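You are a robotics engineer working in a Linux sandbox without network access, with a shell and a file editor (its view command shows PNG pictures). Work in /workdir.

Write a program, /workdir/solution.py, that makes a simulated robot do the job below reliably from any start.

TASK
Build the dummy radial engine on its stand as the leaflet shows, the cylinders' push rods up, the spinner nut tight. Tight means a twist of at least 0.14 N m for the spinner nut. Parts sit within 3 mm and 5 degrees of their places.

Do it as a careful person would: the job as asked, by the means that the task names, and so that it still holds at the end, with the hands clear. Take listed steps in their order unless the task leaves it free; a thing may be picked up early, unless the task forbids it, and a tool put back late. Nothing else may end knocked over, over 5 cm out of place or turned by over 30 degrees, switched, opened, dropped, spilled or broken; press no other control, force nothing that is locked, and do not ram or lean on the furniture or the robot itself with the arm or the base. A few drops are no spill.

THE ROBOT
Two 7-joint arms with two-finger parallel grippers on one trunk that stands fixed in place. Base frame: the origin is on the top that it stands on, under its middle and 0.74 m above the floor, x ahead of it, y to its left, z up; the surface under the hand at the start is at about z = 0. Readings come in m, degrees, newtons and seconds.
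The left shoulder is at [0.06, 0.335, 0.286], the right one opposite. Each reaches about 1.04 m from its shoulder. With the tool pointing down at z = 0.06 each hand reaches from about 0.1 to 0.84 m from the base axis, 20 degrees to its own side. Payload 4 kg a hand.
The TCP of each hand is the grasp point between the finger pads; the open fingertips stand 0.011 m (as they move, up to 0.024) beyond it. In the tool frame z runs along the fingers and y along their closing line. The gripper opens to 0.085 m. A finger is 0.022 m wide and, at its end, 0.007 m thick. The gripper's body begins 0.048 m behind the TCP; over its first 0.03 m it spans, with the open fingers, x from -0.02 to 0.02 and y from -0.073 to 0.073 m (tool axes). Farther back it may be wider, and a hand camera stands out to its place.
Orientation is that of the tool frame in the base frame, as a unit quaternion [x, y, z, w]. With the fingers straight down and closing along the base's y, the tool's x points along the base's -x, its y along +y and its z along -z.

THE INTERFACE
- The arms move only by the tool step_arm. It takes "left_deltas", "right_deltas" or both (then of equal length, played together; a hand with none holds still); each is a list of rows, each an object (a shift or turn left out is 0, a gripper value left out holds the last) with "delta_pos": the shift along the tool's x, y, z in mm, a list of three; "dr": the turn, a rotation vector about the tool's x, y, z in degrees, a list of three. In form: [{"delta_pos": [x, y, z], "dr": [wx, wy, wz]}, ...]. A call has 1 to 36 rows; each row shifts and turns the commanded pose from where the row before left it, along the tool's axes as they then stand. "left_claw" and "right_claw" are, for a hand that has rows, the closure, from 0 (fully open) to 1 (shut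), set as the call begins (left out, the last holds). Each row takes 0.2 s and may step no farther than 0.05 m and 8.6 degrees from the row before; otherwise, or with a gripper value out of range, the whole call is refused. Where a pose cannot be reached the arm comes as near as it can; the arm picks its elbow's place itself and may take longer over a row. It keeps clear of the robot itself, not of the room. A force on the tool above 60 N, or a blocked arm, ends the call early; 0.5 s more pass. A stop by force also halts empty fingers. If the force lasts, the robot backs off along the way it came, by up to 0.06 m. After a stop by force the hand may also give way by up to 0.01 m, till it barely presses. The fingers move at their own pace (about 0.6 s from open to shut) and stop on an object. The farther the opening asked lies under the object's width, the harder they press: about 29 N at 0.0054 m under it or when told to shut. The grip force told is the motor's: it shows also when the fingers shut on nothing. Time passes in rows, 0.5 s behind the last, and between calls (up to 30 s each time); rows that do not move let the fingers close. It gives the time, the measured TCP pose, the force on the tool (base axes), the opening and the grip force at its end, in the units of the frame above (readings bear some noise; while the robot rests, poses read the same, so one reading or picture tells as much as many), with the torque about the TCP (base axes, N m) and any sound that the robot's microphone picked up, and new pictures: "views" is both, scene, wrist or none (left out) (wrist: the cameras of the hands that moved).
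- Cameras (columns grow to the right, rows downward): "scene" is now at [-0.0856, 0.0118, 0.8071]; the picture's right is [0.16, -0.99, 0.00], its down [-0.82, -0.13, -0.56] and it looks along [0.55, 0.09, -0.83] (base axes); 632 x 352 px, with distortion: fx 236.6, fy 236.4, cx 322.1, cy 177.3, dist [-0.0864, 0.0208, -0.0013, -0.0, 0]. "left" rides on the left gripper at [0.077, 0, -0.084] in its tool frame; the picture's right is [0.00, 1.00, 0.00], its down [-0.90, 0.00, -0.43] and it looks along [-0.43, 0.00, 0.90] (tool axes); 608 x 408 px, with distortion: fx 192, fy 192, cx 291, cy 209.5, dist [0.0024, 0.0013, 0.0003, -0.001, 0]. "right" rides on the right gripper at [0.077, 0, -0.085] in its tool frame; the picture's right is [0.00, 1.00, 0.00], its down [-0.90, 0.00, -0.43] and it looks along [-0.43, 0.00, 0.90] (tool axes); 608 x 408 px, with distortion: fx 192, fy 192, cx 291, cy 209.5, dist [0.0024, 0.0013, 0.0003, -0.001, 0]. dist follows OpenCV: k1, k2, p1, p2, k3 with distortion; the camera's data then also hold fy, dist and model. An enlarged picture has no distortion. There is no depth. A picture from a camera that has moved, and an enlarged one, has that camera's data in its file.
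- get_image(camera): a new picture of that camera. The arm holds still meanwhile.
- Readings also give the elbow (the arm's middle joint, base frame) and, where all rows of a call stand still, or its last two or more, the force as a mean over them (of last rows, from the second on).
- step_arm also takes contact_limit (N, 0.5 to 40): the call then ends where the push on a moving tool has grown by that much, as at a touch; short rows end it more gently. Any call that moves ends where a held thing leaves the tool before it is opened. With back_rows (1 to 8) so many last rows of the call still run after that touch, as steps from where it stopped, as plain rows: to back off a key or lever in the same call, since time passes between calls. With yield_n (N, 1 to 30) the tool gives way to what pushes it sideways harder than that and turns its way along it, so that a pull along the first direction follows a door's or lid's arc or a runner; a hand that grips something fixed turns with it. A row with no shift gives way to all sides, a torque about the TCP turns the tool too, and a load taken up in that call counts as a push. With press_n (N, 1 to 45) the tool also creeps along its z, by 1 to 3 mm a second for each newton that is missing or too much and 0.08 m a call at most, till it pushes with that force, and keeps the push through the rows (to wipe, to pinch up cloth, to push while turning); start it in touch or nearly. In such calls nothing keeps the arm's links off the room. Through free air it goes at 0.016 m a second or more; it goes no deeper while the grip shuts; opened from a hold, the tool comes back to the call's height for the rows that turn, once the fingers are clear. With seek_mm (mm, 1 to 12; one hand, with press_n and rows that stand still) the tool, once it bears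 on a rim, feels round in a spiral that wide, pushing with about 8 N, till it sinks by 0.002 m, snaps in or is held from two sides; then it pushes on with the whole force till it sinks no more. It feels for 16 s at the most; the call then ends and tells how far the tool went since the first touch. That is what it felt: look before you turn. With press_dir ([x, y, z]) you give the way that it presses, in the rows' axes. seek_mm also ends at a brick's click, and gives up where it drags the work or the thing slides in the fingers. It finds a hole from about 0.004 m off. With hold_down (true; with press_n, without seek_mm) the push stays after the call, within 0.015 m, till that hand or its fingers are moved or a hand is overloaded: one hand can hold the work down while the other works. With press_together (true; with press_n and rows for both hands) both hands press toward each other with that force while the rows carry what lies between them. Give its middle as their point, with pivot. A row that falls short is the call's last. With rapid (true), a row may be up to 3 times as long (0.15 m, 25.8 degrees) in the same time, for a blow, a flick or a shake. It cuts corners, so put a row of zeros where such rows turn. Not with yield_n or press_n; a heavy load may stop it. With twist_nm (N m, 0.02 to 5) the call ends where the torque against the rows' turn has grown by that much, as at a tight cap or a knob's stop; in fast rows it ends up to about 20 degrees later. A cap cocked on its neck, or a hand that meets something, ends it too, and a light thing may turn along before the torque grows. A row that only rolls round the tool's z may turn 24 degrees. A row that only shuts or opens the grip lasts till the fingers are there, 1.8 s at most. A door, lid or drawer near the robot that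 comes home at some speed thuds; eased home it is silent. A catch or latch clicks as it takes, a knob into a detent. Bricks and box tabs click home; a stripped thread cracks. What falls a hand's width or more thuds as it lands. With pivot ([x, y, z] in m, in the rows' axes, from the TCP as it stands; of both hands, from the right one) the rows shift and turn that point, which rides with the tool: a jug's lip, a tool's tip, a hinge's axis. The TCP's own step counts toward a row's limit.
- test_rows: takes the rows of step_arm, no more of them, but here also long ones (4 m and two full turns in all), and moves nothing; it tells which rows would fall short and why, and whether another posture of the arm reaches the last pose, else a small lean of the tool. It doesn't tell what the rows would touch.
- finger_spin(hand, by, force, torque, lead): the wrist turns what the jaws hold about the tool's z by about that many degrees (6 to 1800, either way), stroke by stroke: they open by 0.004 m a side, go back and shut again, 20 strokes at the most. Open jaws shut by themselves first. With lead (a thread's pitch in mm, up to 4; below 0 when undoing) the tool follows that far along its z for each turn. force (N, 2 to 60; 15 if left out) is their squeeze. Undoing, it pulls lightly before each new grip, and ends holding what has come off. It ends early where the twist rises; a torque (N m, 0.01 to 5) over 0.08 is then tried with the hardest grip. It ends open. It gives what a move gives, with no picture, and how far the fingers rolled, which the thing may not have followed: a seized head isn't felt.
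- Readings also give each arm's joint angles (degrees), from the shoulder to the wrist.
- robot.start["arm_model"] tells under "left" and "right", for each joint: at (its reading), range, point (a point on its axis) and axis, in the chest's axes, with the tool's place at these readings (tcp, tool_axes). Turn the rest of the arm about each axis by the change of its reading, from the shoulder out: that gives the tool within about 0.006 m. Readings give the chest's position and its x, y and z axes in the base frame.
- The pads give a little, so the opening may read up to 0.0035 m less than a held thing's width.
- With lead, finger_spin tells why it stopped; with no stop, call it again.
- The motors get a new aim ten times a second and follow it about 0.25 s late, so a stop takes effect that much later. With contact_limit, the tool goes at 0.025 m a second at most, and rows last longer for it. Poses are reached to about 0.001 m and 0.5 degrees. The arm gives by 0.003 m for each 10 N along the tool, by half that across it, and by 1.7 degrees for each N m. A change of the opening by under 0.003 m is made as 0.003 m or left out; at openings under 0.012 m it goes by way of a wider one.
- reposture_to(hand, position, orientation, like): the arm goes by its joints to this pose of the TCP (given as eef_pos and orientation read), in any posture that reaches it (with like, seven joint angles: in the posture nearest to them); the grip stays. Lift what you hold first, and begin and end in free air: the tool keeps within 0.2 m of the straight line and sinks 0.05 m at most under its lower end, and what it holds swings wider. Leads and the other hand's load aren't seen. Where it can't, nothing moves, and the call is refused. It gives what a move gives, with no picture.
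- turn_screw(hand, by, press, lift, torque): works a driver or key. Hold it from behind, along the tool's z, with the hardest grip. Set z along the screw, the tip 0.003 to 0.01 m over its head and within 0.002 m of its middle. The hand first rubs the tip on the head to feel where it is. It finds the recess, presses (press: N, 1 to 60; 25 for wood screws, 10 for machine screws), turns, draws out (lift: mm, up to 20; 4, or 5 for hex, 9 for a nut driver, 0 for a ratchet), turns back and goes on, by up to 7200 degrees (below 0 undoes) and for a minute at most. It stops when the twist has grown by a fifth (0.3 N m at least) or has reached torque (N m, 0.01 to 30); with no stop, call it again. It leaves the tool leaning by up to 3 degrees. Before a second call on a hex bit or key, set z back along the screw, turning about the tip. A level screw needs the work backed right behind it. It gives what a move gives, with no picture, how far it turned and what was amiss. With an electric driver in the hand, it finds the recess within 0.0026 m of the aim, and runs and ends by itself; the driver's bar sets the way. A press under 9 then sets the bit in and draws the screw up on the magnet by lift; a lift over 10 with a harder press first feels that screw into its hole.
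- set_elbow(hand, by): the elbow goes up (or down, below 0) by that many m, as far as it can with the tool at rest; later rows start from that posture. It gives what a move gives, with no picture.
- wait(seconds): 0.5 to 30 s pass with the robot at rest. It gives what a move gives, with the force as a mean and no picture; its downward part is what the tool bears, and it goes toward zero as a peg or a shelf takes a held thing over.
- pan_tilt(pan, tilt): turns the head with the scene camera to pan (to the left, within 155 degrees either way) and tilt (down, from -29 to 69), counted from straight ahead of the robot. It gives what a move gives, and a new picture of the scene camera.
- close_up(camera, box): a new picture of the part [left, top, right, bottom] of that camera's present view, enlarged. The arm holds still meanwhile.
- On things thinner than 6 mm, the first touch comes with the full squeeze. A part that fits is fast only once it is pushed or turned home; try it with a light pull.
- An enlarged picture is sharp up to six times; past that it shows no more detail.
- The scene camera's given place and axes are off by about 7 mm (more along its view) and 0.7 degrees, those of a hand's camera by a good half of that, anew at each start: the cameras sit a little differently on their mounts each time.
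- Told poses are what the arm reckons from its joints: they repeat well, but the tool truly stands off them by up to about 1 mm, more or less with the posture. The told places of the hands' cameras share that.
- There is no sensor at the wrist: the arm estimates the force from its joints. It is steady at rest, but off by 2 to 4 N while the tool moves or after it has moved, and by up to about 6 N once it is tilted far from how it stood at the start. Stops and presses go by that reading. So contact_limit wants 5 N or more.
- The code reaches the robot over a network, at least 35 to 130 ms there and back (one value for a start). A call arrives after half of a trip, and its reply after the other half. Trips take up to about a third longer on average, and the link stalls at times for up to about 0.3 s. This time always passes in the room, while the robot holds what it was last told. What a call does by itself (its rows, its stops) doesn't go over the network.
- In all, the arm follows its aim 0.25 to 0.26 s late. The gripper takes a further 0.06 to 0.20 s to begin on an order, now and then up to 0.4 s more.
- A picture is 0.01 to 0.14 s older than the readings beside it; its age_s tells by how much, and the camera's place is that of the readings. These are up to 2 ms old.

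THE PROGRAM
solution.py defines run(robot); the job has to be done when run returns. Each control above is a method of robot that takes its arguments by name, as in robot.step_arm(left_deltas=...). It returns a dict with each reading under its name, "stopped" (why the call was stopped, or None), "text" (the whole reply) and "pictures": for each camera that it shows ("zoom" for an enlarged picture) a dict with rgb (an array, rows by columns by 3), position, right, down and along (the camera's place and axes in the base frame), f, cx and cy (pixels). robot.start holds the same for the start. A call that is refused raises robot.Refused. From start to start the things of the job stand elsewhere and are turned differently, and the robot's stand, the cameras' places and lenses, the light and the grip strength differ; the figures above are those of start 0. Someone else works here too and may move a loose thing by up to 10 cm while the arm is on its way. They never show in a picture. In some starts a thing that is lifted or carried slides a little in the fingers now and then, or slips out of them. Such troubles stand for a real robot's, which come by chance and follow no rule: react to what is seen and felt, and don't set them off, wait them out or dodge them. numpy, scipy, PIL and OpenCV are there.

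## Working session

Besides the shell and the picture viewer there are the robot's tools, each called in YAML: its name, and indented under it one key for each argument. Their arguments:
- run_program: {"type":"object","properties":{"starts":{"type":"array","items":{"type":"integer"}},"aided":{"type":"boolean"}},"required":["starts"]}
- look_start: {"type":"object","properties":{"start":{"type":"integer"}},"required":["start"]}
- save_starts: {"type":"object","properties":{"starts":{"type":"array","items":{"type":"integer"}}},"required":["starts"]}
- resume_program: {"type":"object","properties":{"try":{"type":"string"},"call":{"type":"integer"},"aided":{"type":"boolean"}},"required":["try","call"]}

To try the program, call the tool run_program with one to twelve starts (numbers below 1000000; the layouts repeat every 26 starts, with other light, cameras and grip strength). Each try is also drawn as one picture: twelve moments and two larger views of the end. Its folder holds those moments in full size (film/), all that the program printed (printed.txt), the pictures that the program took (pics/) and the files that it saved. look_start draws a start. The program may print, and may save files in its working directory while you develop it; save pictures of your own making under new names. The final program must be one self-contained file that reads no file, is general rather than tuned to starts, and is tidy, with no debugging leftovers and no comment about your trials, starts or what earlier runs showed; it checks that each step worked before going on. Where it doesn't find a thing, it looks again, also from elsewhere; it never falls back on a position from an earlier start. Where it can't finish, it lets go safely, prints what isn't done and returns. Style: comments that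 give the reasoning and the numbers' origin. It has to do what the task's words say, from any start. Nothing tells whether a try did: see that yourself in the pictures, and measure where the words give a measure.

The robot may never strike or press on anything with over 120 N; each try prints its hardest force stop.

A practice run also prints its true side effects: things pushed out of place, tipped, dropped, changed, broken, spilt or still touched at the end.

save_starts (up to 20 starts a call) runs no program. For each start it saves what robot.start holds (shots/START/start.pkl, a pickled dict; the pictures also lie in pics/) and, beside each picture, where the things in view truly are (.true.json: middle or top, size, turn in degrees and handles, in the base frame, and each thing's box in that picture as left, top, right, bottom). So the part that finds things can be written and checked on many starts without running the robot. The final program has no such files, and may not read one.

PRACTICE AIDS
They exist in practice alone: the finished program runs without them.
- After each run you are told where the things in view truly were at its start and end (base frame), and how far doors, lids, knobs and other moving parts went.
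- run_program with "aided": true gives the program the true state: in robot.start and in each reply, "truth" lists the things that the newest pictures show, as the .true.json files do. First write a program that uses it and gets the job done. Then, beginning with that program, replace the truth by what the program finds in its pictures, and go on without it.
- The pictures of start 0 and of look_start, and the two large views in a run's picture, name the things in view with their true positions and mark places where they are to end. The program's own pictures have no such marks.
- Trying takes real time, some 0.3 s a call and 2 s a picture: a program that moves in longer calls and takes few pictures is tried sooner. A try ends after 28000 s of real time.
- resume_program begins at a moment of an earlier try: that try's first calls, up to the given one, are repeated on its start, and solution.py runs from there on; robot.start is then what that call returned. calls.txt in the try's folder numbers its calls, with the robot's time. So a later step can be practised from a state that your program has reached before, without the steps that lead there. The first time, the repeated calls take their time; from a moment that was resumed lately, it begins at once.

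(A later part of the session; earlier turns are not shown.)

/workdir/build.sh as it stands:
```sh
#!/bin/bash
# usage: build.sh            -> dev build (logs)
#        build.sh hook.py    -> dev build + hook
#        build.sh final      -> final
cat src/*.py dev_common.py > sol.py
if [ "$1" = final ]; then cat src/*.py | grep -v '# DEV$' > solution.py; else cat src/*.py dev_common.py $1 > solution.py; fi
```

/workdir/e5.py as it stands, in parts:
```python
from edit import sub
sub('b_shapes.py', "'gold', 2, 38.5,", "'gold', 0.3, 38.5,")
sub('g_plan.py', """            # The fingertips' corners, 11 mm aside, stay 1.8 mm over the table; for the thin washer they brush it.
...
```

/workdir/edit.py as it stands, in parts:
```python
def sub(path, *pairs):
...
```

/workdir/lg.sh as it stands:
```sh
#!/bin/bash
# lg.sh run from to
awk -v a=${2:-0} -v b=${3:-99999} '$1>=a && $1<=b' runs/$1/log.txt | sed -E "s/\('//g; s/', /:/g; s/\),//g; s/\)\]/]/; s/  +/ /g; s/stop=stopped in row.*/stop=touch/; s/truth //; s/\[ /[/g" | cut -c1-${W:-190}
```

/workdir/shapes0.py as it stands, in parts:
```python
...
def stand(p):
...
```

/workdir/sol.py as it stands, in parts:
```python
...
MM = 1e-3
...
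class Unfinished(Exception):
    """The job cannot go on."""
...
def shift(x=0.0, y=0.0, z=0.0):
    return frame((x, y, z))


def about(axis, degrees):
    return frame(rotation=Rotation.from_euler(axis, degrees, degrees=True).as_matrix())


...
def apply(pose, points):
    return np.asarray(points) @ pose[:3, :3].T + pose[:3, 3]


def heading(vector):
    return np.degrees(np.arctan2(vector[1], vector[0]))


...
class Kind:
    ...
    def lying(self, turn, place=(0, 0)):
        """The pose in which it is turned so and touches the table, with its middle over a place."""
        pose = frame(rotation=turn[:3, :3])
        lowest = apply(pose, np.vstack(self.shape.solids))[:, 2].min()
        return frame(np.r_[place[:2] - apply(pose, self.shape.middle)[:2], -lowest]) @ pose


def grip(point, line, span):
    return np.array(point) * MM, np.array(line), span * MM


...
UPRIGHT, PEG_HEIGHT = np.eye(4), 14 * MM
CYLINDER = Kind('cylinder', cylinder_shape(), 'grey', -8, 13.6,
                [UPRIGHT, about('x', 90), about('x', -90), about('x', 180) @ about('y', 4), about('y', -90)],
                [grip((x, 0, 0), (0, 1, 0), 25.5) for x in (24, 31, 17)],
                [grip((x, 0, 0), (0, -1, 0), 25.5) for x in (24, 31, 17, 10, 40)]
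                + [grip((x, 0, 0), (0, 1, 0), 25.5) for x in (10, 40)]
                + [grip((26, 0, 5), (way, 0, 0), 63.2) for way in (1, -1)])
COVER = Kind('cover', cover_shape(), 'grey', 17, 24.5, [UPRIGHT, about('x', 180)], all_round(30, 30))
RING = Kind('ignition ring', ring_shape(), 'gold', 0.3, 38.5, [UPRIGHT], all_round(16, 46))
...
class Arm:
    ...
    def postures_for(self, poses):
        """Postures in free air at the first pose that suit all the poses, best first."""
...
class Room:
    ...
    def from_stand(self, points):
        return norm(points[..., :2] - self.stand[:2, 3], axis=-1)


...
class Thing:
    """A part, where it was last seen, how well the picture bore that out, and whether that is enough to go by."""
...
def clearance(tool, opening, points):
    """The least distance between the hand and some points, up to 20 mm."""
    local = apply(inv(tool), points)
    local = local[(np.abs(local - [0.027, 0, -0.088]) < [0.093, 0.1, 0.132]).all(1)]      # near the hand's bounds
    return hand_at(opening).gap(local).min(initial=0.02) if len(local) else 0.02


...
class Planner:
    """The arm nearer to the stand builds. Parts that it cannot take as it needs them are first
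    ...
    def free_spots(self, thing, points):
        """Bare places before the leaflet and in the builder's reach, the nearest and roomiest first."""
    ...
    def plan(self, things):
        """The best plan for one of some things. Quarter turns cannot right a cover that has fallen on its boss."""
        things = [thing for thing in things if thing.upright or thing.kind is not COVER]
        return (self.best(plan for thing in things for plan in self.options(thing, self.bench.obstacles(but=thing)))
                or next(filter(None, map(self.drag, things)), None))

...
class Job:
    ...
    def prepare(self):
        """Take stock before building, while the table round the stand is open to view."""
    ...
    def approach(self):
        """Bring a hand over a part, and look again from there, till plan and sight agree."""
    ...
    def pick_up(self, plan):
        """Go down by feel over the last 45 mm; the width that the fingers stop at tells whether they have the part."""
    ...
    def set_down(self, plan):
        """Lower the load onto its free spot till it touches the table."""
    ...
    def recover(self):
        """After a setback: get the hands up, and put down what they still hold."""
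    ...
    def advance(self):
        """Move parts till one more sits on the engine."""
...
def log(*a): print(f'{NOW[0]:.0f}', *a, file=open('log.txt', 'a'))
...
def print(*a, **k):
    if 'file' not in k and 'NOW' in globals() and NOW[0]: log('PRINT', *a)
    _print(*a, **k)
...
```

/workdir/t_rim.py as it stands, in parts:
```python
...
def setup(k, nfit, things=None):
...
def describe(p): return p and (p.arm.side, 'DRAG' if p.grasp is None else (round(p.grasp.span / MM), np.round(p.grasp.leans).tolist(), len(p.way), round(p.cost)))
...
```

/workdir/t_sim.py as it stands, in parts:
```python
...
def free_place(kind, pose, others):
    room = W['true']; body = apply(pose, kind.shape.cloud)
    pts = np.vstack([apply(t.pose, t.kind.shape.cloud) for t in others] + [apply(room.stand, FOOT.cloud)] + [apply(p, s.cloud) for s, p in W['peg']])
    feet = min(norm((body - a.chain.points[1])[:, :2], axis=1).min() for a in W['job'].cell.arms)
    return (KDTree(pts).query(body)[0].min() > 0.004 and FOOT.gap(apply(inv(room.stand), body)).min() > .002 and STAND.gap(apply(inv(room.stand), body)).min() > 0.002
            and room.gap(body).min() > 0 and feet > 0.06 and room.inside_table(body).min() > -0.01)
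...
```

```bash
cd /workdir && cat > t_side.py <<'E'
"""coverage of on-side cylinders near the engine"""
from t_rim import *
first, last = map(int, sys.argv[1:3]); bad = 0
for n in range(first, last):
    rng = np.random.default_rng(n); k = n % 26; nfit = (2, 6)[n % 2]
    if n == 0: k, nfit = 1, 6
    job = setup(k, nfit); job.bench.things = [t for t in job.bench.things if t.kind is not CYLINDER]
    W.update(true=job.room, peg=job.bench.peg)
    while True:
        r, a, yaw = rng.uniform(.10, .16), rng.uniform(0, 360), rng.uniform(0, 360)
        pose = CYLINDER.lying(about('z', yaw) @ CYLINDER.rests[1 + n // 2 % 3], job.room.stand[:3, 3] + r * about('z', a)[:3, 0])
        if n == 0: pose = CYLINDER.lying(about('z', -13) @ CYLINDER.rests[1], np.array([.573, .188])); break
        if free_place(CYLINDER, pose, job.bench.things): break
    c = Thing(CYLINDER, pose, 2.3); job.bench.things.append(c); t = time.process_time()
    p = job.planner.plan([c]); bad += p is None
    print(n, k, nfit, 'r', round(job.room.from_stand(c.middle), 3), 'rel', round((yaw - a + 90) % 180 - 90), 'up', round(pose[2, 2], 1), describe(p), round(time.process_time() - t), flush=True)
print('bad', bad)
E
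cp sol.py sol_bg.py
cat > e9.py <<'E'
from edit import sub
sub('b_shapes.py', """                + [grip((26, 0, 5), (way, 0, 0), 63.2) for way in (1, -1)])""",
"""                + [grip((26, 0, 5), (way, 0, 0), 63.2) for way in (1, -1)]
                + [grip((x, 0, 1.6), (0, 0, way), 28.4) for x in (24, 38, 12) for way in (1, -1)])""")
E
python e9.py && ./build.sh && (SOL=sol_bg timeout 500 python t_side.py 0 42 > tmp/s1.txt 2>&1 & timeout 500 python t_side.py 0 42 > tmp/s2.txt 2>&1; wait); paste -d'|' tmp/s1.txt <(cut -d' ' -f10- tmp/s2.txt) | cut -c1-170; tail -1 tmp/s2.txt
```

```text
0 1 6 r 0.124 rel -82 up 0.0 None 0|('left', (28, [0.0, 0.0], 5, 195)) 1
1 1 6 r 0.131 rel 70 up 0.0 ('left', (63, [0.0, 0.0], 3, 215)) 0|('left', (63, [0.0, 0.0], 3, 215)) 0
2 2 2 r 0.106 rel 46 up 0.0 None 0|('left', (28, [60.0, 60.0], 5, 264)) 0
3 3 6 r 0.126 rel 54 up 0.0 ('right', (63, [30.0, 30.0], 5, 319)) 0|('right', (63, [30.0, 30.0], 5, 319)) 0
4 4 2 r 0.157 rel -13 up -1.0 ('left', (26, [0.0, 0.0], 3, 192)) 2|('left', (26, [0.0, 0.0], 3, 192)) 2
5 5 6 r 0.148 rel 75 up -1.0 ('left', (26, [0.0, 0.0], 3, 199)) 1|('left', (26, [0.0, 0.0], 3, 199)) 1
6 6 2 r 0.132 rel 9 up 0.0 None 0|('left', (28, [0.0, 0.0], 5, 196)) 0
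7 7 6 r 0.138 rel -44 up 0.0 ('left', (63, [30.0, 30.0], 5, 247)) 0|('left', (28, [0.0, 0.0], 3, 203)) 1
8 8 2 r 0.12 rel -61 up 0.0 ('left', (63, [30.0, 30.0], 5, 245)) 1|('left', (63, [30.0, 30.0], 5, 245)) 1
9 9 6 r 0.147 rel 72 up 0.0 ('left', (63, [0.0, 0.0], 3, 258)) 0|('left', (28, [15.0, 15.0], 3, 244)) 0
10 10 2 r 0.157 rel 43 up -1.0 ('left', (63, [-30.0, 60.0], 3, 159)) 0|('left', (63, [-30.0, 60.0], 3, 159)) 0
11 11 6 r 0.14 rel -49 up -1.0 ('left', (26, [-30.0, 60.0], 3, 136)) 1|('left', (26, [-30.0, 60.0], 3, 136)) 0
12 12 2 r 0.115 rel 87 up 0.0 ('right', (63, [-30.0, 60.0], 5, 159)) 0|('right', (63, [-30.0, 60.0], 5, 159)) 0
13 13 6 r 0.152 rel -16 up 0.0 None 0|('right', (28, [0.0, 0.0], 3, 219)) 0
14 14 2 r 0.15 rel -57 up 0.0 ('left', (63, [0.0, 0.0], 3, 247)) 0|('left', (28, [15.0, 15.0], 3, 212)) 0
15 15 6 r 0.133 rel 28 up 0.0 None 0|('left', (28, [0.0, 0.0], 3, 196)) 0
16 16 2 r 0.134 rel 59 up -1.0 ('left', (63, [0.0, 0.0], 3, 225)) 1|('left', (63, [0.0, 0.0], 3, 225)) 1
17 17 6 r 0.122 rel 62 up -1.0 None 1|None 1
18 18 2 r 0.124 rel 23 up 0.0 None 0|('left', (28, [0.0, 0.0], 5, 202)) 0
19 19 6 r 0.125 rel -55 up 0.0 ('right', (63, [-30.0, 60.0], 5, 159)) 0|('right', (63, [-30.0, 60.0], 5, 159)) 0
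20 20 2 r 0.117 rel 58 up 0.0 ('right', (63, [-30.0, 60.0], 5, 155)) 0|('right', (63, [-30.0, 60.0], 5, 155)) 0
21 21 6 r 0.147 rel 37 up 0.0 ('left', (63, [15.0, 15.0], 3, 260)) 0|('left', (28, [0.0, 0.0], 3, 197)) 0
22 22 2 r 0.122 rel -40 up -1.0 ('left', (26, [-30.0, 60.0], 5, 140)) 0|('left', (26, [-30.0, 60.0], 5, 140)) 0
23 23 6 r 0.142 rel -5 up -1.0 ('left', (26, [-0.0, -0.0], 3, 194)) 1|('left', (26, [-0.0, -0.0], 3, 194)) 1
24 24 2 r 0.152 rel 56 up 0.0 ('left', (63, [0.0, 0.0], 3, 214)) 1|('left', (28, [0.0, 0.0], 3, 197)) 1
25 25 6 r 0.11 rel 78 up 0.0 ('left', (63, [-30.0, 60.0], 5, 159)) 0|('left', (63, [-30.0, 60.0], 5, 159)) 0
26 0 2 r 0.129 rel -60 up 0.0 None 0|('left', (28, [30.0, 30.0], 3, 232)) 0
27 1 6 r 0.142 rel -69 up 0.0 ('left', (63, [0.0, 0.0], 3, 228)) 0|('left', (63, [0.0, 0.0], 3, 228)) 1
28 2 2 r 0.151 rel -43 up -1.0 ('left', (26, [-30.0, 60.0], 3, 135)) 0|('left', (26, [-30.0, 60.0], 3, 135)) 1
29 3 6 r 0.103 rel 5 up -1.0 ('right', (26, [15.0, 15.0], 5, 297)) 3|('right', (26, [15.0, 15.0], 5, 297)) 3
30 4 2 r 0.114 rel 59 up 0.0 None 0|None 0
31 5 6 r 0.154 rel 38 up 0.0 ('left', (63, [15.0, 15.0], 3, 230)) 0|('left', (28, [-0.0, -0.0], 3, 196)) 0
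32 6 2 r 0.119 rel -77 up 0.0 ('left', (63, [15.0, 15.0], 3, 236)) 0|('left', (63, [15.0, 15.0], 3, 236)) 0
33 7 6 r 0.131 rel -69 up 0.0 ('left', (63, [-30.0, 60.0], 3, 156)) 0|('left', (63, [-30.0, 60.0], 3, 156)) 0
34 8 2 r 0.139 rel -70 up -1.0 ('left', (63, [0.0, 0.0], 3, 214)) 0|('left', (63, [0.0, 0.0], 3, 214)) 0
35 9 6 r 0.12 rel -8 up -1.0 ('right', (26, [-0.0, -0.0], 5, 267)) 1|('right', (26, [-0.0, -0.0], 5, 267)) 1
36 10 2 r 0.124 rel -62 up 0.0 ('left', (63, [15.0, 15.0], 5, 235)) 2|('left', (63, [15.0, 15.0], 5, 235)) 2
37 11 6 r 0.142 rel -33 up 0.0 ('left', (63, [30.0, 30.0], 3, 254)) 1|('left', (28, [0.0, 0.0], 3, 195)) 2
38 12 2 r 0.138 rel 39 up 0.0 None 0|('right', (28, [0.0, 0.0], 3, 201)) 1
39 13 6 r 0.13 rel 35 up 0.0 ('left', (63, [-45.0, 45.0], 5, 258)) 0|('right', (28, [0.0, 0.0], 3, 201)) 0
40 14 2 r 0.144 rel 89 up -1.0 ('left', (26, [-0.0, -0.0], 3, 216)) 1|('left', (26, [-0.0, -0.0], 3, 216)) 1
41 15 6 r 0.131 rel 85 up -1.0 ('left', (63, [-0.0, -0.0], 3, 215)) 1|('left', (63, [-0.0, -0.0], 3, 215)) 1
bad 10|
bad 2
```

```bash
cd /workdir; cat > tmp/hside.py <<'E'

def build(self):
    self.prepare()
    for _ in range(7): self.advance()
Job.build = build
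E
./build.sh tmp/hside.py
```

```text
(no output)
```

run_program:
  starts: [417]
  aided: true

```text
start 417: the program ran to its end; ended at 345 s after 210 calls; force stops 0; side effects: none; picture: runs/056_start417/film.png
truly, at the start (base frame, m): finned cylinder middle [0.883, 0.304, 0.015], turned 37.0 degrees; finned cylinder middle [0.575, 0.292, 0.015], turned -74.0 degrees; finned cylinder middle [0.698, 0.323, 0.015], turned -54.0 degrees; finned cylinder middle [0.77, 0.402, 0.015], turned 164.0 degrees; finned cylinder middle [0.577, 0.134, 0.015], turned -45.0 degrees; finned cylinder middle [0.68, 0.118, 0.015], turned -22.0 degrees; finned cylinder middle [0.822, 0.203, 0.015], turned -54.0 degrees; crankcase cover middle [0.281, 0.233, 0.015], turned -178.0 degrees; ignition ring middle [0.306, 0.113, 0.005], turned -147.0 degrees; drive hub middle [0.117, 0.148, 0.006], turned 49.0 degrees; wooden propeller middle [0.373, 0.386, 0.006], turned 16.0 degrees; propeller washer middle [0.183, 0.305, 0.016], turned 171.0 degrees; spinner nut middle [0.614, 0.405, 0.013], turned -148.0 degrees; leaflet middle [0.474, -0.072, 0.133], turned -173.0 degrees; washer peg middle [0.183, 0.305, 0.011], turned 171.0 degrees
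truly, at the end (base frame, m): finned cylinder middle [0.424, 0.26, 0.059], turned 116.0 degrees; finned cylinder middle [0.404, 0.17, 0.059], turned -141.0 degrees; finned cylinder middle [0.496, 0.17, 0.059], turned -38.0 degrees; finned cylinder middle [0.393, 0.22, 0.059], turned 168.0 degrees; finned cylinder middle [0.45, 0.148, 0.059], turned -90.0 degrees; finned cylinder middle [0.507, 0.22, 0.059], turned 13.0 degrees; finned cylinder middle [0.475, 0.26, 0.059], turned 65.0 degrees; crankcase cover middle [0.281, 0.233, 0.015], turned -178.0 degrees; ignition ring middle [0.306, 0.113, 0.005], turned -147.0 degrees; drive hub middle [0.117, 0.148, 0.006], turned 49.0 degrees; wooden propeller middle [0.373, 0.386, 0.006], turned 16.0 degrees; propeller washer middle [0.183, 0.305, 0.016], turned 171.0 degrees; spinner nut middle [0.614, 0.405, 0.013], turned -148.0 degrees
The engine is built and its nut is tight.
```

```bash
cd /workdir && cat > tmp/hside.py <<'E'

def build(self):
    self.prepare()
    options = Planner.options; clear_rim = Planner.clear_rim
    def only(test):
        Planner.clear_rim = lambda s: None
        Planner.options = lambda s, t, p, only_righting=False: (q for q in options(s, t, p, only_righting) if only_righting or t.merit == 2 and t not in s.bench.things or q.fetch and q.arm is s.builder and test(q))
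    def put(plan, poses):
        for pose in poses:
            tool = pose @ plan.grasp.tool; way = [shift(z=.1) @ tool, tool, tool @ shift(z=-.07)]
            if (tool[2, 2] < -.45 and clearance(tool, plan.grasp.span + 12 * MM, plan.points) > 2 * MM and len(plan.arm.postures_for(way))
                    and KDTree(plan.points).query(apply(pose, CYLINDER.shape.cloud))[0].min() > .006):
                plan.goal = pose, way; plan.grasp.rights = False
                return self.set_down(plan)
        raise Unfinished('hook: no goal')
    for n in range(2):
        for _ in range(2): self.advance()
        for attempt in range(3):
            try:
                if self.upset: self.recover()
                if not any(not t.upright for t in self.bench.things if t.kind is CYLINDER):
                    only(lambda q: q.thing.upright and round(q.grasp.span / MM) == 63 and round(q.grasp.leans[0]) == -30)
                    plan = self.approach(); self.pick_up(plan)
                    put(plan, (CYLINDER.lying(about('z', t) @ about('x', r), p) for p in self.planner.free_spots(plan.thing, plan.points)[:10] for t in range(0, 360, 45) for r in (90, -90)))
                only(lambda q: not q.thing.upright and round(q.grasp.span / MM) == 28)
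                plan = self.approach(); self.pick_up(plan); s = self.room.stand[:3, 3]; a0 = heading(plan.thing.middle - s); h = heading(plan.thing.pose[:3, 0])
                put(plan, (CYLINDER.lying(about('z', a0 + a + 180 * n - h) @ plan.thing.pose, s + .128 * about('z', a0 + a)[:3, 0]) for a in (0, 20, -20, 40, -40, 60, -60, 90, -90)))
                log('PLACED BY RIM'); break
            except Setback as e:
                print('hook setback', e); self.upset = True
                if isinstance(e, Slip): self.bench.things.append(Thing(CYLINDER, CYLINDER.lying(UPRIGHT, e.place), sure=False))
        Planner.options, Planner.clear_rim = options, clear_rim
    for _ in range(3): self.advance()
Job.build = build
E
./build.sh tmp/hside.py
```

```text
(no output)
```

run_program:
  starts: [417,407]
  aided: true

```text
start 417: the program ran to its end; ended at 578 s after 343 calls; force stops 0; side effects: none; picture: runs/057_start417/film.png
truly, at the start (base frame, m): finned cylinder middle [0.883, 0.304, 0.015], turned 37.0 degrees; finned cylinder middle [0.575, 0.292, 0.015], turned -74.0 degrees; finned cylinder middle [0.698, 0.323, 0.015], turned -54.0 degrees; finned cylinder middle [0.77, 0.402, 0.015], turned 164.0 degrees; finned cylinder middle [0.577, 0.134, 0.015], turned -45.0 degrees; finned cylinder middle [0.68, 0.118, 0.015], turned -22.0 degrees; finned cylinder middle [0.822, 0.203, 0.015], turned -54.0 degrees; crankcase cover middle [0.281, 0.233, 0.015], turned -178.0 degrees; ignition ring middle [0.306, 0.113, 0.005], turned -147.0 degrees; drive hub middle [0.117, 0.148, 0.006], turned 49.0 degrees; wooden propeller middle [0.373, 0.386, 0.006], turned 16.0 degrees; propeller washer middle [0.183, 0.305, 0.016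], turned 171.0 degrees; spinner nut middle [0.614, 0.405, 0.013], turned -148.0 degrees; leaflet middle [0.474, -0.072, 0.133], turned -173.0 degrees; washer peg middle [0.183, 0.305, 0.011], turned 171.0 degrees
truly, at the end (base frame, m): finned cylinder middle [0.475, 0.26, 0.059], turned 65.0 degrees; finned cylinder middle [0.393, 0.22, 0.059], turned 168.0 degrees; finned cylinder middle [0.496, 0.171, 0.059], turned -38.0 degrees; finned cylinder middle [0.424, 0.26, 0.059], turned 116.0 degrees; finned cylinder middle [0.45, 0.148, 0.059], turned -90.0 degrees; finned cylinder middle [0.507, 0.22, 0.059], turned 13.0 degrees; finned cylinder middle [0.404, 0.17, 0.059], turned -141.0 degrees; crankcase cover middle [0.281, 0.233, 0.015], turned -178.0 degrees; ignition ring middle [0.306, 0.113, 0.005], turned -147.0 degrees; drive hub middle [0.117, 0.148, 0.006], turned 49.0 degrees; wooden propeller middle [0.373, 0.386, 0.006], turned 16.0 degrees; propeller washer middle [0.183, 0.305, 0.016], turned 171.0 degrees; spinner nut middle [0.614, 0.405, 0.013], turned -148.0 degrees
Setback: the fingers missed the cylinder.
The engine is built and its nut is tight.

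start 407: the program ran to its end; ended at 838 s after 446 calls; force stops 0; side effects: none; picture: runs/057_start407/film.png
truly, at the start (base frame, m): finned cylinder middle [0.495, -0.312, 0.015], turned 92.0 degrees; finned cylinder middle [0.312, -0.256, 0.015], turned -56.0 degrees; finned cylinder middle [0.179, -0.3, 0.015], turned -131.0 degrees; finned cylinder middle [0.112, -0.061, 0.015], turned -143.0 degrees; finned cylinder middle [0.177, -0.367, 0.015], turned 7.0 degrees; finned cylinder middle [0.14, -0.14, 0.015], turned -92.0 degrees; finned cylinder middle [0.248, -0.165, 0.015], turned 105.0 degrees; crankcase cover middle [0.756, -0.411, 0.015], turned -33.0 degrees; ignition ring middle [0.634, -0.247, 0.005], turned -2.0 degrees; drive hub middle [0.529, -0.091, 0.006], turned 128.0 degrees; wooden propeller middle [0.495, -0.401, 0.006], turned 8.0 degrees; propeller washer middle [0.75, -0.273, 0.016], turned -9.0 degrees; spinner nut middle [0.789, -0.148, 0.013], turned -101.0 degrees; leaflet middle [0.421, 0.059, 0.133], turned 5.0 degrees
truly, at the end (base frame, m): finned cylinder middle [0.496, -0.171, 0.059], turned 39.0 degrees; finned cylinder middle [0.475, -0.26, 0.059], turned -65.0 degrees; finned cylinder middle [0.179, -0.3, 0.015], turned -131.0 degrees; finned cylinder middle [0.112, -0.061, 0.015], turned -143.0 degrees; finned cylinder middle [0.177, -0.367, 0.015], turned 7.0 degrees; finned cylinder middle [0.424, -0.26, 0.059], turned -116.0 degrees; finned cylinder middle [0.45, -0.149, 0.059], turned 90.0 degrees; crankcase cover middle [0.756, -0.411, 0.015], turned -33.0 degrees; ignition ring middle [0.634, -0.247, 0.005], turned -2.0 degrees; drive hub middle [0.529, -0.091, 0.006],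 turned 128.0 degrees; wooden propeller middle [0.495, -0.401, 0.006], turned 8.0 degrees; propeller washer middle [0.75, -0.273, 0.016], turned -9.0 degrees; spinner nut middle [0.789, -0.148, 0.013], turned -101.0 degrees
Setback: the fingers missed the cylinder.
hook setback the cylinder cannot be made out from close by
hook setback the cylinder cannot be made out from close by
hook setback the cylinder cannot be made out from close by
Not finished: no cylinder can be found and reached. Still to be fitted: cylinder, cylinder, cylinder, cover, ignition ring, drive hub, propeller, washer, spinner nut.
```

```bash
cd /workdir && W=170 ./lg.sh 057_start417 140 9999 | grep "PLAN\|shut\|held\|set down\|PRINT\|PLACED\|up 0\|up -" | cut -c1-150; echo; W=170 ./lg.sh 057_start407 140 9999 | grep "PLAN\|shut\|held\|set down\|PRINT\|PLACED\|margin .-" | cut -c1-130 | head -70
```

```text
142 PLAN cylinder left [0.77 0.402 0.015] span 63 leans [-30.] open 79 cost 140 fetch 
159 shut z=25.9 off=[[-0.03 -0.07 0.19] [-0.1 0.04 -0.1 ]] F=[0.4 0.1 2.1] w=64.4 stop=None
170 held 29 cylinder 0.97 [[-7.89 -0.43 3.9 ] [0.07 -0.17 -0.04]] w=64.4 finned c d=[0.4 -0.5 -3.9] yaw -180.0 tilt 90
172 set down z=24.5 off=[[0.29 0.03 0.28] [-0.07 -0.07 -0.12]] F=[-4.3 -0.7 1.8] w=64.4 stop=None
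177 found 31 cylinder yaw 180 up -0.00 m 2.08 [0.69 0.272 0.013] [cyl:2.98 cyl:2.64 cov:1.86] finned c d=[-0.9 -0.1 -0.2] yaw 180.0 tilt 90
177 PLAN cylinder left [0.69 0.272 0.013] span 28 leans [0. 0.] open 44 cost 197 fetch 
187 found 33 cylinder yaw 180 up -0.00 m 2.26 [0.69 0.272 0.013] [cyl:3.31 spi:1.97 spi:1.94] finned c d=[-1.1 -0.4 -0.1] yaw 180.0 tilt 90
194 shut z=25.4 off=[[-0.09 0.37 0.23] [-0.11 0.11 0.07]] F=[-0.4 0.3 0.5] w=28.9 stop=None
206 held 34 cylinder 1.41 [[-0.39 -0.32 -0.71] [-0.01 0.25 -0.07]] w=28.9 finned c d=[1.2 -0.8 -0.2] yaw -5.0 tilt 90
209 set down z=25.2 off=[[-0.18 -0.27 -2.17] [-0.02 0.02 0.04]] F=[-1.1 0.2 3.5] w=28.9 stop=None
212 PLACED BY RIM
215 found 36 cylinder yaw -5 up -0.00 m 2.06 [0.577 0.196 0.013] [cyl:2.96 cov:1.85 spi:1.83] finned c d=[0. -0.3 -0.2] yaw -5.0 tilt 90
215 PLAN cylinder left [0.577 0.196 0.013] span 28 leans [-0. -0.] open 44 cost 195 fetch drawn
222 found 38 cylinder yaw -5 up -0.00 m 2.21 [0.577 0.196 0.013] [cyl:3.26 spi:2.05 spi:1.98] finned c d=[0.3 -0.1 -0.2] yaw -5.0 tilt 90
229 shut z=25.6 off=[[0.11 0. 0.03] [0.01 0.23 -0.13]] F=[-1.7 0.3 0.8] w=28.9 stop=None
235 held 39 cylinder 1.37 [[-0.53 -0.37 -0.29] [-0.01 0.1 -0.13]] w=28.9 finned c d=[0.3 -0.8 0.4] yaw -5.0 tilt 90
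238 set down z=25.8 off=[[-0.99 -0.04 -2.41] [-0. 0.22 -0.26]] F=[-1.5 0.4 4.7] w=28.9 stop=None
244 found 41 cylinder yaw -5 up -0.00 m 2.07 [0.66 0.21 0.013] [cyl:2.97 cov:1.9 spi:1.86] finned c d=[0.2 -0.8 -0.2] yaw -5.0 tilt 90
244 PLAN cylinder left [0.68 0.116 0.015] span 26 leans [0.] open 42 cost 15 
260 shut z=28.7 off=[[0.31 0.12 0.03] [0.02 0.11 -0.04]] F=[-0.2 -0.3 -0.3] w=25.5 stop=None
266 held 44 cylinder 1.36 [[-1.2 -0.3 -0.18] [-0. -0.2 0.26]] w=25.5 finned c d=[-1.3 0. -0.3] yaw 13.0 tilt 0
276 PLAN cylinder left [0.575 0.291 0.015] span 26 leans [-0.] open 42 cost 18 
291 shut z=28.5 off=[[-0.29 -0.07 0.23] [-0.16 -0.02 -0.06]] F=[-0.2 -0.1 0.6] w=0.0 stop=None
291 PRINT Setback: the fingers missed the cylinder.
299 PLAN cylinder left [0.821 0.202 0.015] span 26 leans [15.] open 42 cost 27 
315 shut z=30.6 off=[[0.24 0.26 0.23] [0.09 -0.2 -0.18]] F=[-1.6 0.5 1.1] w=25.5 stop=None
324 held 52 cylinder 1.3 [[-0.94 -0.22 -0.12] [-0.04 0.05 0.23]] w=25.5 finned c d=[0.7 1. -1.3] yaw -141.0 tilt 0
338 PLAN cylinder left [0.66 0.21 0.013] span 28 leans [-0. -0.] open 44 cost 196 fetch 
344 found 57 cylinder yaw -4 up -0.00 m 2.31 [0.661 0.21 0.013] [cyl:3.36 spi:1.94 spi:1.92] finned c d=[0.7 -0.7 -0.2] yaw -5.0 tilt 90
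350 shut z=25.4 off=[[-0.15 -0.09 0.23] [0.12 0.11 0.09]] F=[-0.4 0.1 2. ] w=28.9 stop=None
363 held 58 cylinder 1.4 [[-0.01 -0.21 -0.5 ] [-0.02 0.05 0.13]] w=28.9 finned c d=[-1.1 0.4 0.1] yaw -179.0 tilt 90
367 set down z=25.5 off=[[-0. 0. 0.] [-0. -0. 0.]] F=[-0.8 0.9 2.5] w=28.9 stop=touch
369 PLACED BY RIM
373 found 60 cylinder yaw -179 up -0.00 m 2.02 [0.579 0.209 0.013] [cyl:2.92 spi:1.89 cov:1.79] finned c d=[-0.1 -0. -0.2] yaw -179.0 tilt 90
373 PLAN cylinder left [0.579 0.209 0.013] span 28 leans [-0. -0.] open 44 cost 195 fetch drawn
380 found 62 cylinder yaw -179 up -0.00 m 2.31 [0.579 0.209 0.013] [cyl:3.36 spi:2.09 cov:1.87] finned c d=[-0.4 0.1 -0.2] yaw -179.0 tilt 90
386 shut z=26.0 off=[[0.09 -0.37 -0.37] [-0.11 -0. 0.04]] F=[-0.8 -0.3 0.6] w=28.9 stop=None
392 held 63 cylinder 1.4 [[-0.31 -0.23 -0.32] [-0.02 0.2 0.06]] w=28.9 finned c d=[-0.3 0.4 0.6] yaw -179.0 tilt 90
396 set down z=26.1 off=[[0. 0. 0.] [0. -0. 0.]] F=[-1. 0.7 1.7] w=28.9 stop=touch
401 found 65 cylinder yaw -179 up -0.00 m 2.06 [0.63 0.211 0.013] [cyl:2.96 spi:1.97 cov:1.87] finned c d=[0.3 0.5 -0.2] yaw -179.0 tilt 90
401 PLAN cylinder left [0.513 0.356 0.015] span 26 leans [0.] open 42 cost 15 
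419 shut z=28.6 off=[[0.34 0.42 0.13] [0.16 0.01 -0.14]] F=[0.5 -0.5 1.3] w=25.5 stop=None
430 held 68 cylinder 1.34 [[-1.43 -0.37 -0.18] [-0.03 -0.07 0.34]] w=25.5 finned c d=[1.3 -0.5 -0.7] yaw 167.0 tilt 1
439 PLAN cylinder left [0.882 0.303 0.015] span 26 leans [30.] open 42 cost 106 fetch 
462 shut z=31.0 off=[[0.08 0.23 0.05] [0.09 0.2 -0.06]] F=[-0.8 -0.2 1.3] w=25.5 stop=None
468 held 72 cylinder 1.25 [[-0.35 -0.08 -0.21] [-0.03 0.05 0.12]] w=25.5 finned c d=[-0.1 -0.4 -0.1] yaw 37.0 tilt 0
471 set down z=30.9 off=[[1.18 0.74 -1.53] [-0.18 0.19 0.11]] F=[-0.7 0.1 4.5] w=25.5 stop=None
473 PLAN cylinder left [0.69 0.3 0.015] span 26 leans [0.] open 42 cost 13 
485 shut z=28.6 off=[[-0.14 -0.4 0.13] [-0.22 -0.07 0.1 ]] F=[0.4 -0.3 0.6] w=25.5 stop=None
491 held 75 cylinder 1.31 [[-0.47 -0.05 -0.25] [0.03 0.21 0.11]] w=25.5 finned c d=[-0. -0.5 -0.5] yaw 64.0 tilt 0
501 PLAN cylinder left [0.63 0.211 0.013] span 63 leans [-30. 60.] open 79 cost 155 fetch 
505 found 78 cylinder yaw -180 up -0.00 m 2.30 [0.63 0.211 0.013] [cyl:3.35 cyl:2.13 spi:1.94] finned c d=[-0.3 0.7 -0.2] yaw -179.0 tilt 90
512 shut z=23.3 off=[[-0.4 0.01 0.05] [-0.04 -0.16 0.07]] F=[-1.8 0.9 1.6] w=63.6 stop=None
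528 held 79 cylinder 1.28 [[-1.22 -0.2 0.93] [0.09 -0.1 -0.03]] w=63.6 finned c d=[-0.4 0.7 -1.3] yaw 0.0 tilt 0
531 set down z=23.7 off=[[0.3 -0.4 -0.63] [0.12 0.07 0. ]] F=[-3.4 0.8 3. ] w=63.6 stop=None
533 PLAN cylinder left [0.63 0.21 0.015] span 26 leans [0.] open 42 cost 15 
551 shut z=29.0 off=[[-0.13 0.01 -0.27] [-0.34 -0. 0.05]] F=[-1.5 0.9 1.8] w=25.5 stop=None
562 held 82 cylinder 1.32 [[-0.32 -0.08 -0.18] [0. 0.25 -0.19]] w=25.5 finned c d=[0.9 -0.6 -0. ] yaw 116.0 tilt 0
572 PRINT The engine is built and its nut is tight.

142 shut z=29.0 off=[[0.09 -1.13 -0.2 ] [0.23 0.11 -0.16]] F=[0.2 -1.1 1. ] w=25.9 stop=None
150 held 30 cylinder 1.38 [[-0.01 -0.23 -0.17] [-0.03 -0.04 0.43]] w=25.9 finned c d=[0.3 0.1 -0.2] yaw 90.0 tilt 1
165 PLAN cylinder right [0.56 -0.315 0.015] span 26 leans [0.] open 42 cost 13 
178 shut z=28.8 off=[[0.04 0.19 0. ] [-0. -0.16 0.22]] F=[0.8 0.3 1.4] w=25.6 stop=None
187 held 36 cylinder 1.4 [[-0.39 -0.13 -0.25] [-0.03 0.06 0.21]] w=25.6 finned c d=[0.8 0.1 -0.3] yaw 39.0 tilt 1
198 PLAN cylinder right [0.142 -0.14 0.015] span 63 leans [-30.] open 79 cost 140 fetch 
227 PLAN cylinder right [0.14 -0.14 0.015] span 63 leans [-30.] open 79 cost 167 fetch 
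260 PLAN cylinder right [0.141 -0.14 0.015] span 63 leans [-30.] open 79 cost 192 fetch 
293 PLAN cylinder right [0.14 -0.14 0.015] span 63 leans [-30.] open 79 cost 217 fetch 
327 PLAN cylinder right [0.141 -0.14 0.015] span 63 leans [-30.] open 79 cost 242 fetch 
360 PRINT hook setback the cylinder cannot be made out from close by
367 PLAN cylinder right [0.141 -0.14 0.015] span 63 leans [-30.] open 79 cost 267 fetch 
397 PLAN cylinder right [0.14 -0.14 0.015] span 63 leans [-30.] open 79 cost 292 fetch 
430 PLAN cylinder right [0.141 -0.14 0.015] span 63 leans [-30.] open 79 cost 317 fetch 
463 PLAN cylinder right [0.14 -0.14 0.015] span 63 leans [-30.] open 79 cost 342 fetch 
496 PLAN cylinder right [0.14 -0.14 0.015] span 63 leans [-30.] open 79 cost 367 fetch 
529 PRINT hook setback the cylinder cannot be made out from close by
536 PLAN cylinder right [0.14 -0.14 0.015] span 63 leans [-30.] open 79 cost 392 fetch 
568 PLAN cylinder right [0.14 -0.14 0.015] span 63 leans [-30.] open 79 cost 417 fetch 
601 PLAN cylinder right [0.141 -0.14 0.015] span 63 leans [-30.] open 79 cost 442 fetch 
634 PLAN cylinder right [0.141 -0.14 0.015] span 63 leans [-30.] open 79 cost 467 fetch 
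667 PLAN cylinder right [0.14 -0.14 0.015] span 63 leans [-30.] open 79 cost 492 fetch 
700 PRINT hook setback the cylinder cannot be made out from close by
708 PLAN cylinder right [0.14 -0.14 0.015] span 26 leans [15.] open 42 cost 27 
719 shut z=30.7 off=[[0.03 0.47 0.14] [0.24 0.11 -0.11]] F=[2.9 0. 0.2] w=25.9 stop=None
726 held 160 cylinder 1.36 [[0.54 -0.06 -0.09] [-0.03 0.12 0.04]] w=25.9 finned c d=[0.2 -0.6 0.4] yaw -116.0 tilt 0
737 PLAN cylinder right [0.314 -0.257 0.015] span 26 leans [0.] open 34 cost 30 
751 shut z=28.8 off=[[-0.1 0.07 0. ] [-0.01 -0.26 0.08]] F=[2. 0.6 0.5] w=25.6 stop=None
759 held 164 cylinder 1.39 [[-0.25 -0.03 0.03] [-0.01 0.5 -0.15]] w=25.6 finned c d=[0.3 -0.4 -0. ] yaw -64.0 tilt 0
826 PRINT Not finished: no cylinder can be found and reached. Still to be fitted: cylinder, cylinder, cylinder, cover, ignition ri
```

```bash
cd /workdir && ./build.sh final && python tmp/lint.py; awk 'length>120' solution.py | wc -l; wc -l solution.py; cp solution.py tmp/final_058.py; rm -rf tmp/src_058; cp -r src tmp/src_058; diff tmp/final_055.py solution.py
```

```text
unused def run
undefined set()
0
2099 solution.py
338c338,339
<                 + [grip((26, 0, 5), (way, 0, 0), 63.2) for way in (1, -1)])
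---
>                 + [grip((26, 0, 5), (way, 0, 0), 63.2) for way in (1, -1)]
>                 + [grip((x, 0, 1.6), (0, 0, way), 28.4) for x in (24, 38, 12) for way in (1, -1)])
```

```bash
cd /workdir && cat endpics.py; ls; python endpics.py 055
```

```text
import sys, glob, cv2, numpy as np
ims = []
for r in sorted(glob.glob(f'runs/{sys.argv[1]}_start*')):
    f = sorted(glob.glob(r + '/pics/*zoom*.png'), key=lambda p: int(p.split('/')[-1].split('_')[0]))[-1]
    im = cv2.resize(cv2.imread(f), (450, 302)); cv2.putText(im, r[-3:], (5, 20), 0, .7, (0, 255, 255), 2); ims.append(im)
while len(ims) % 3: ims.append(0 * ims[0])
cv2.imwrite('tmp/m.png', np.vstack([np.hstack(ims[i:i + 3]) for i in range(0, len(ims), 3)]))
build.sh
dbg16.py
dev_a.py
dev_b.py
dev_c.py
dev_common.py
dev_d.py
dev_e.py
dims.py
e1.py
e2.py
e3.py
e4.py
e5.py
e6.py
e7.py
e8.py
e9.py
edit.py
endpics.py
h1.py
h2.py
kin.py
lg.sh
lib0.py
log.txt
mkset.py
mont.py
mpics.py
ov.py
ovk.py
pics
pt.py
rs.sh
runs
shapes0.py
shots
showbad.py
sol.py
sol_bg.py
solution.py
src
start0
t_cal.py
t_cyl.py
t_far.py
t_g.py
t_g2.py
t_g3.py
t_held.py
t_held2.py
t_id.py
t_id2.py
t_id3.py
t_kin.py
t_l.py
t_mount.py
t_nut.py
t_ny.py
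t_plan.py
t_pov.py
t_prop.py
t_pyaw.py
t_q.py
t_rim.py
t_rods.py
t_room.py
t_room2.py
t_side.py
t_sim.py
t_sl.py
t_tint.py
tmp
vis0.py
```

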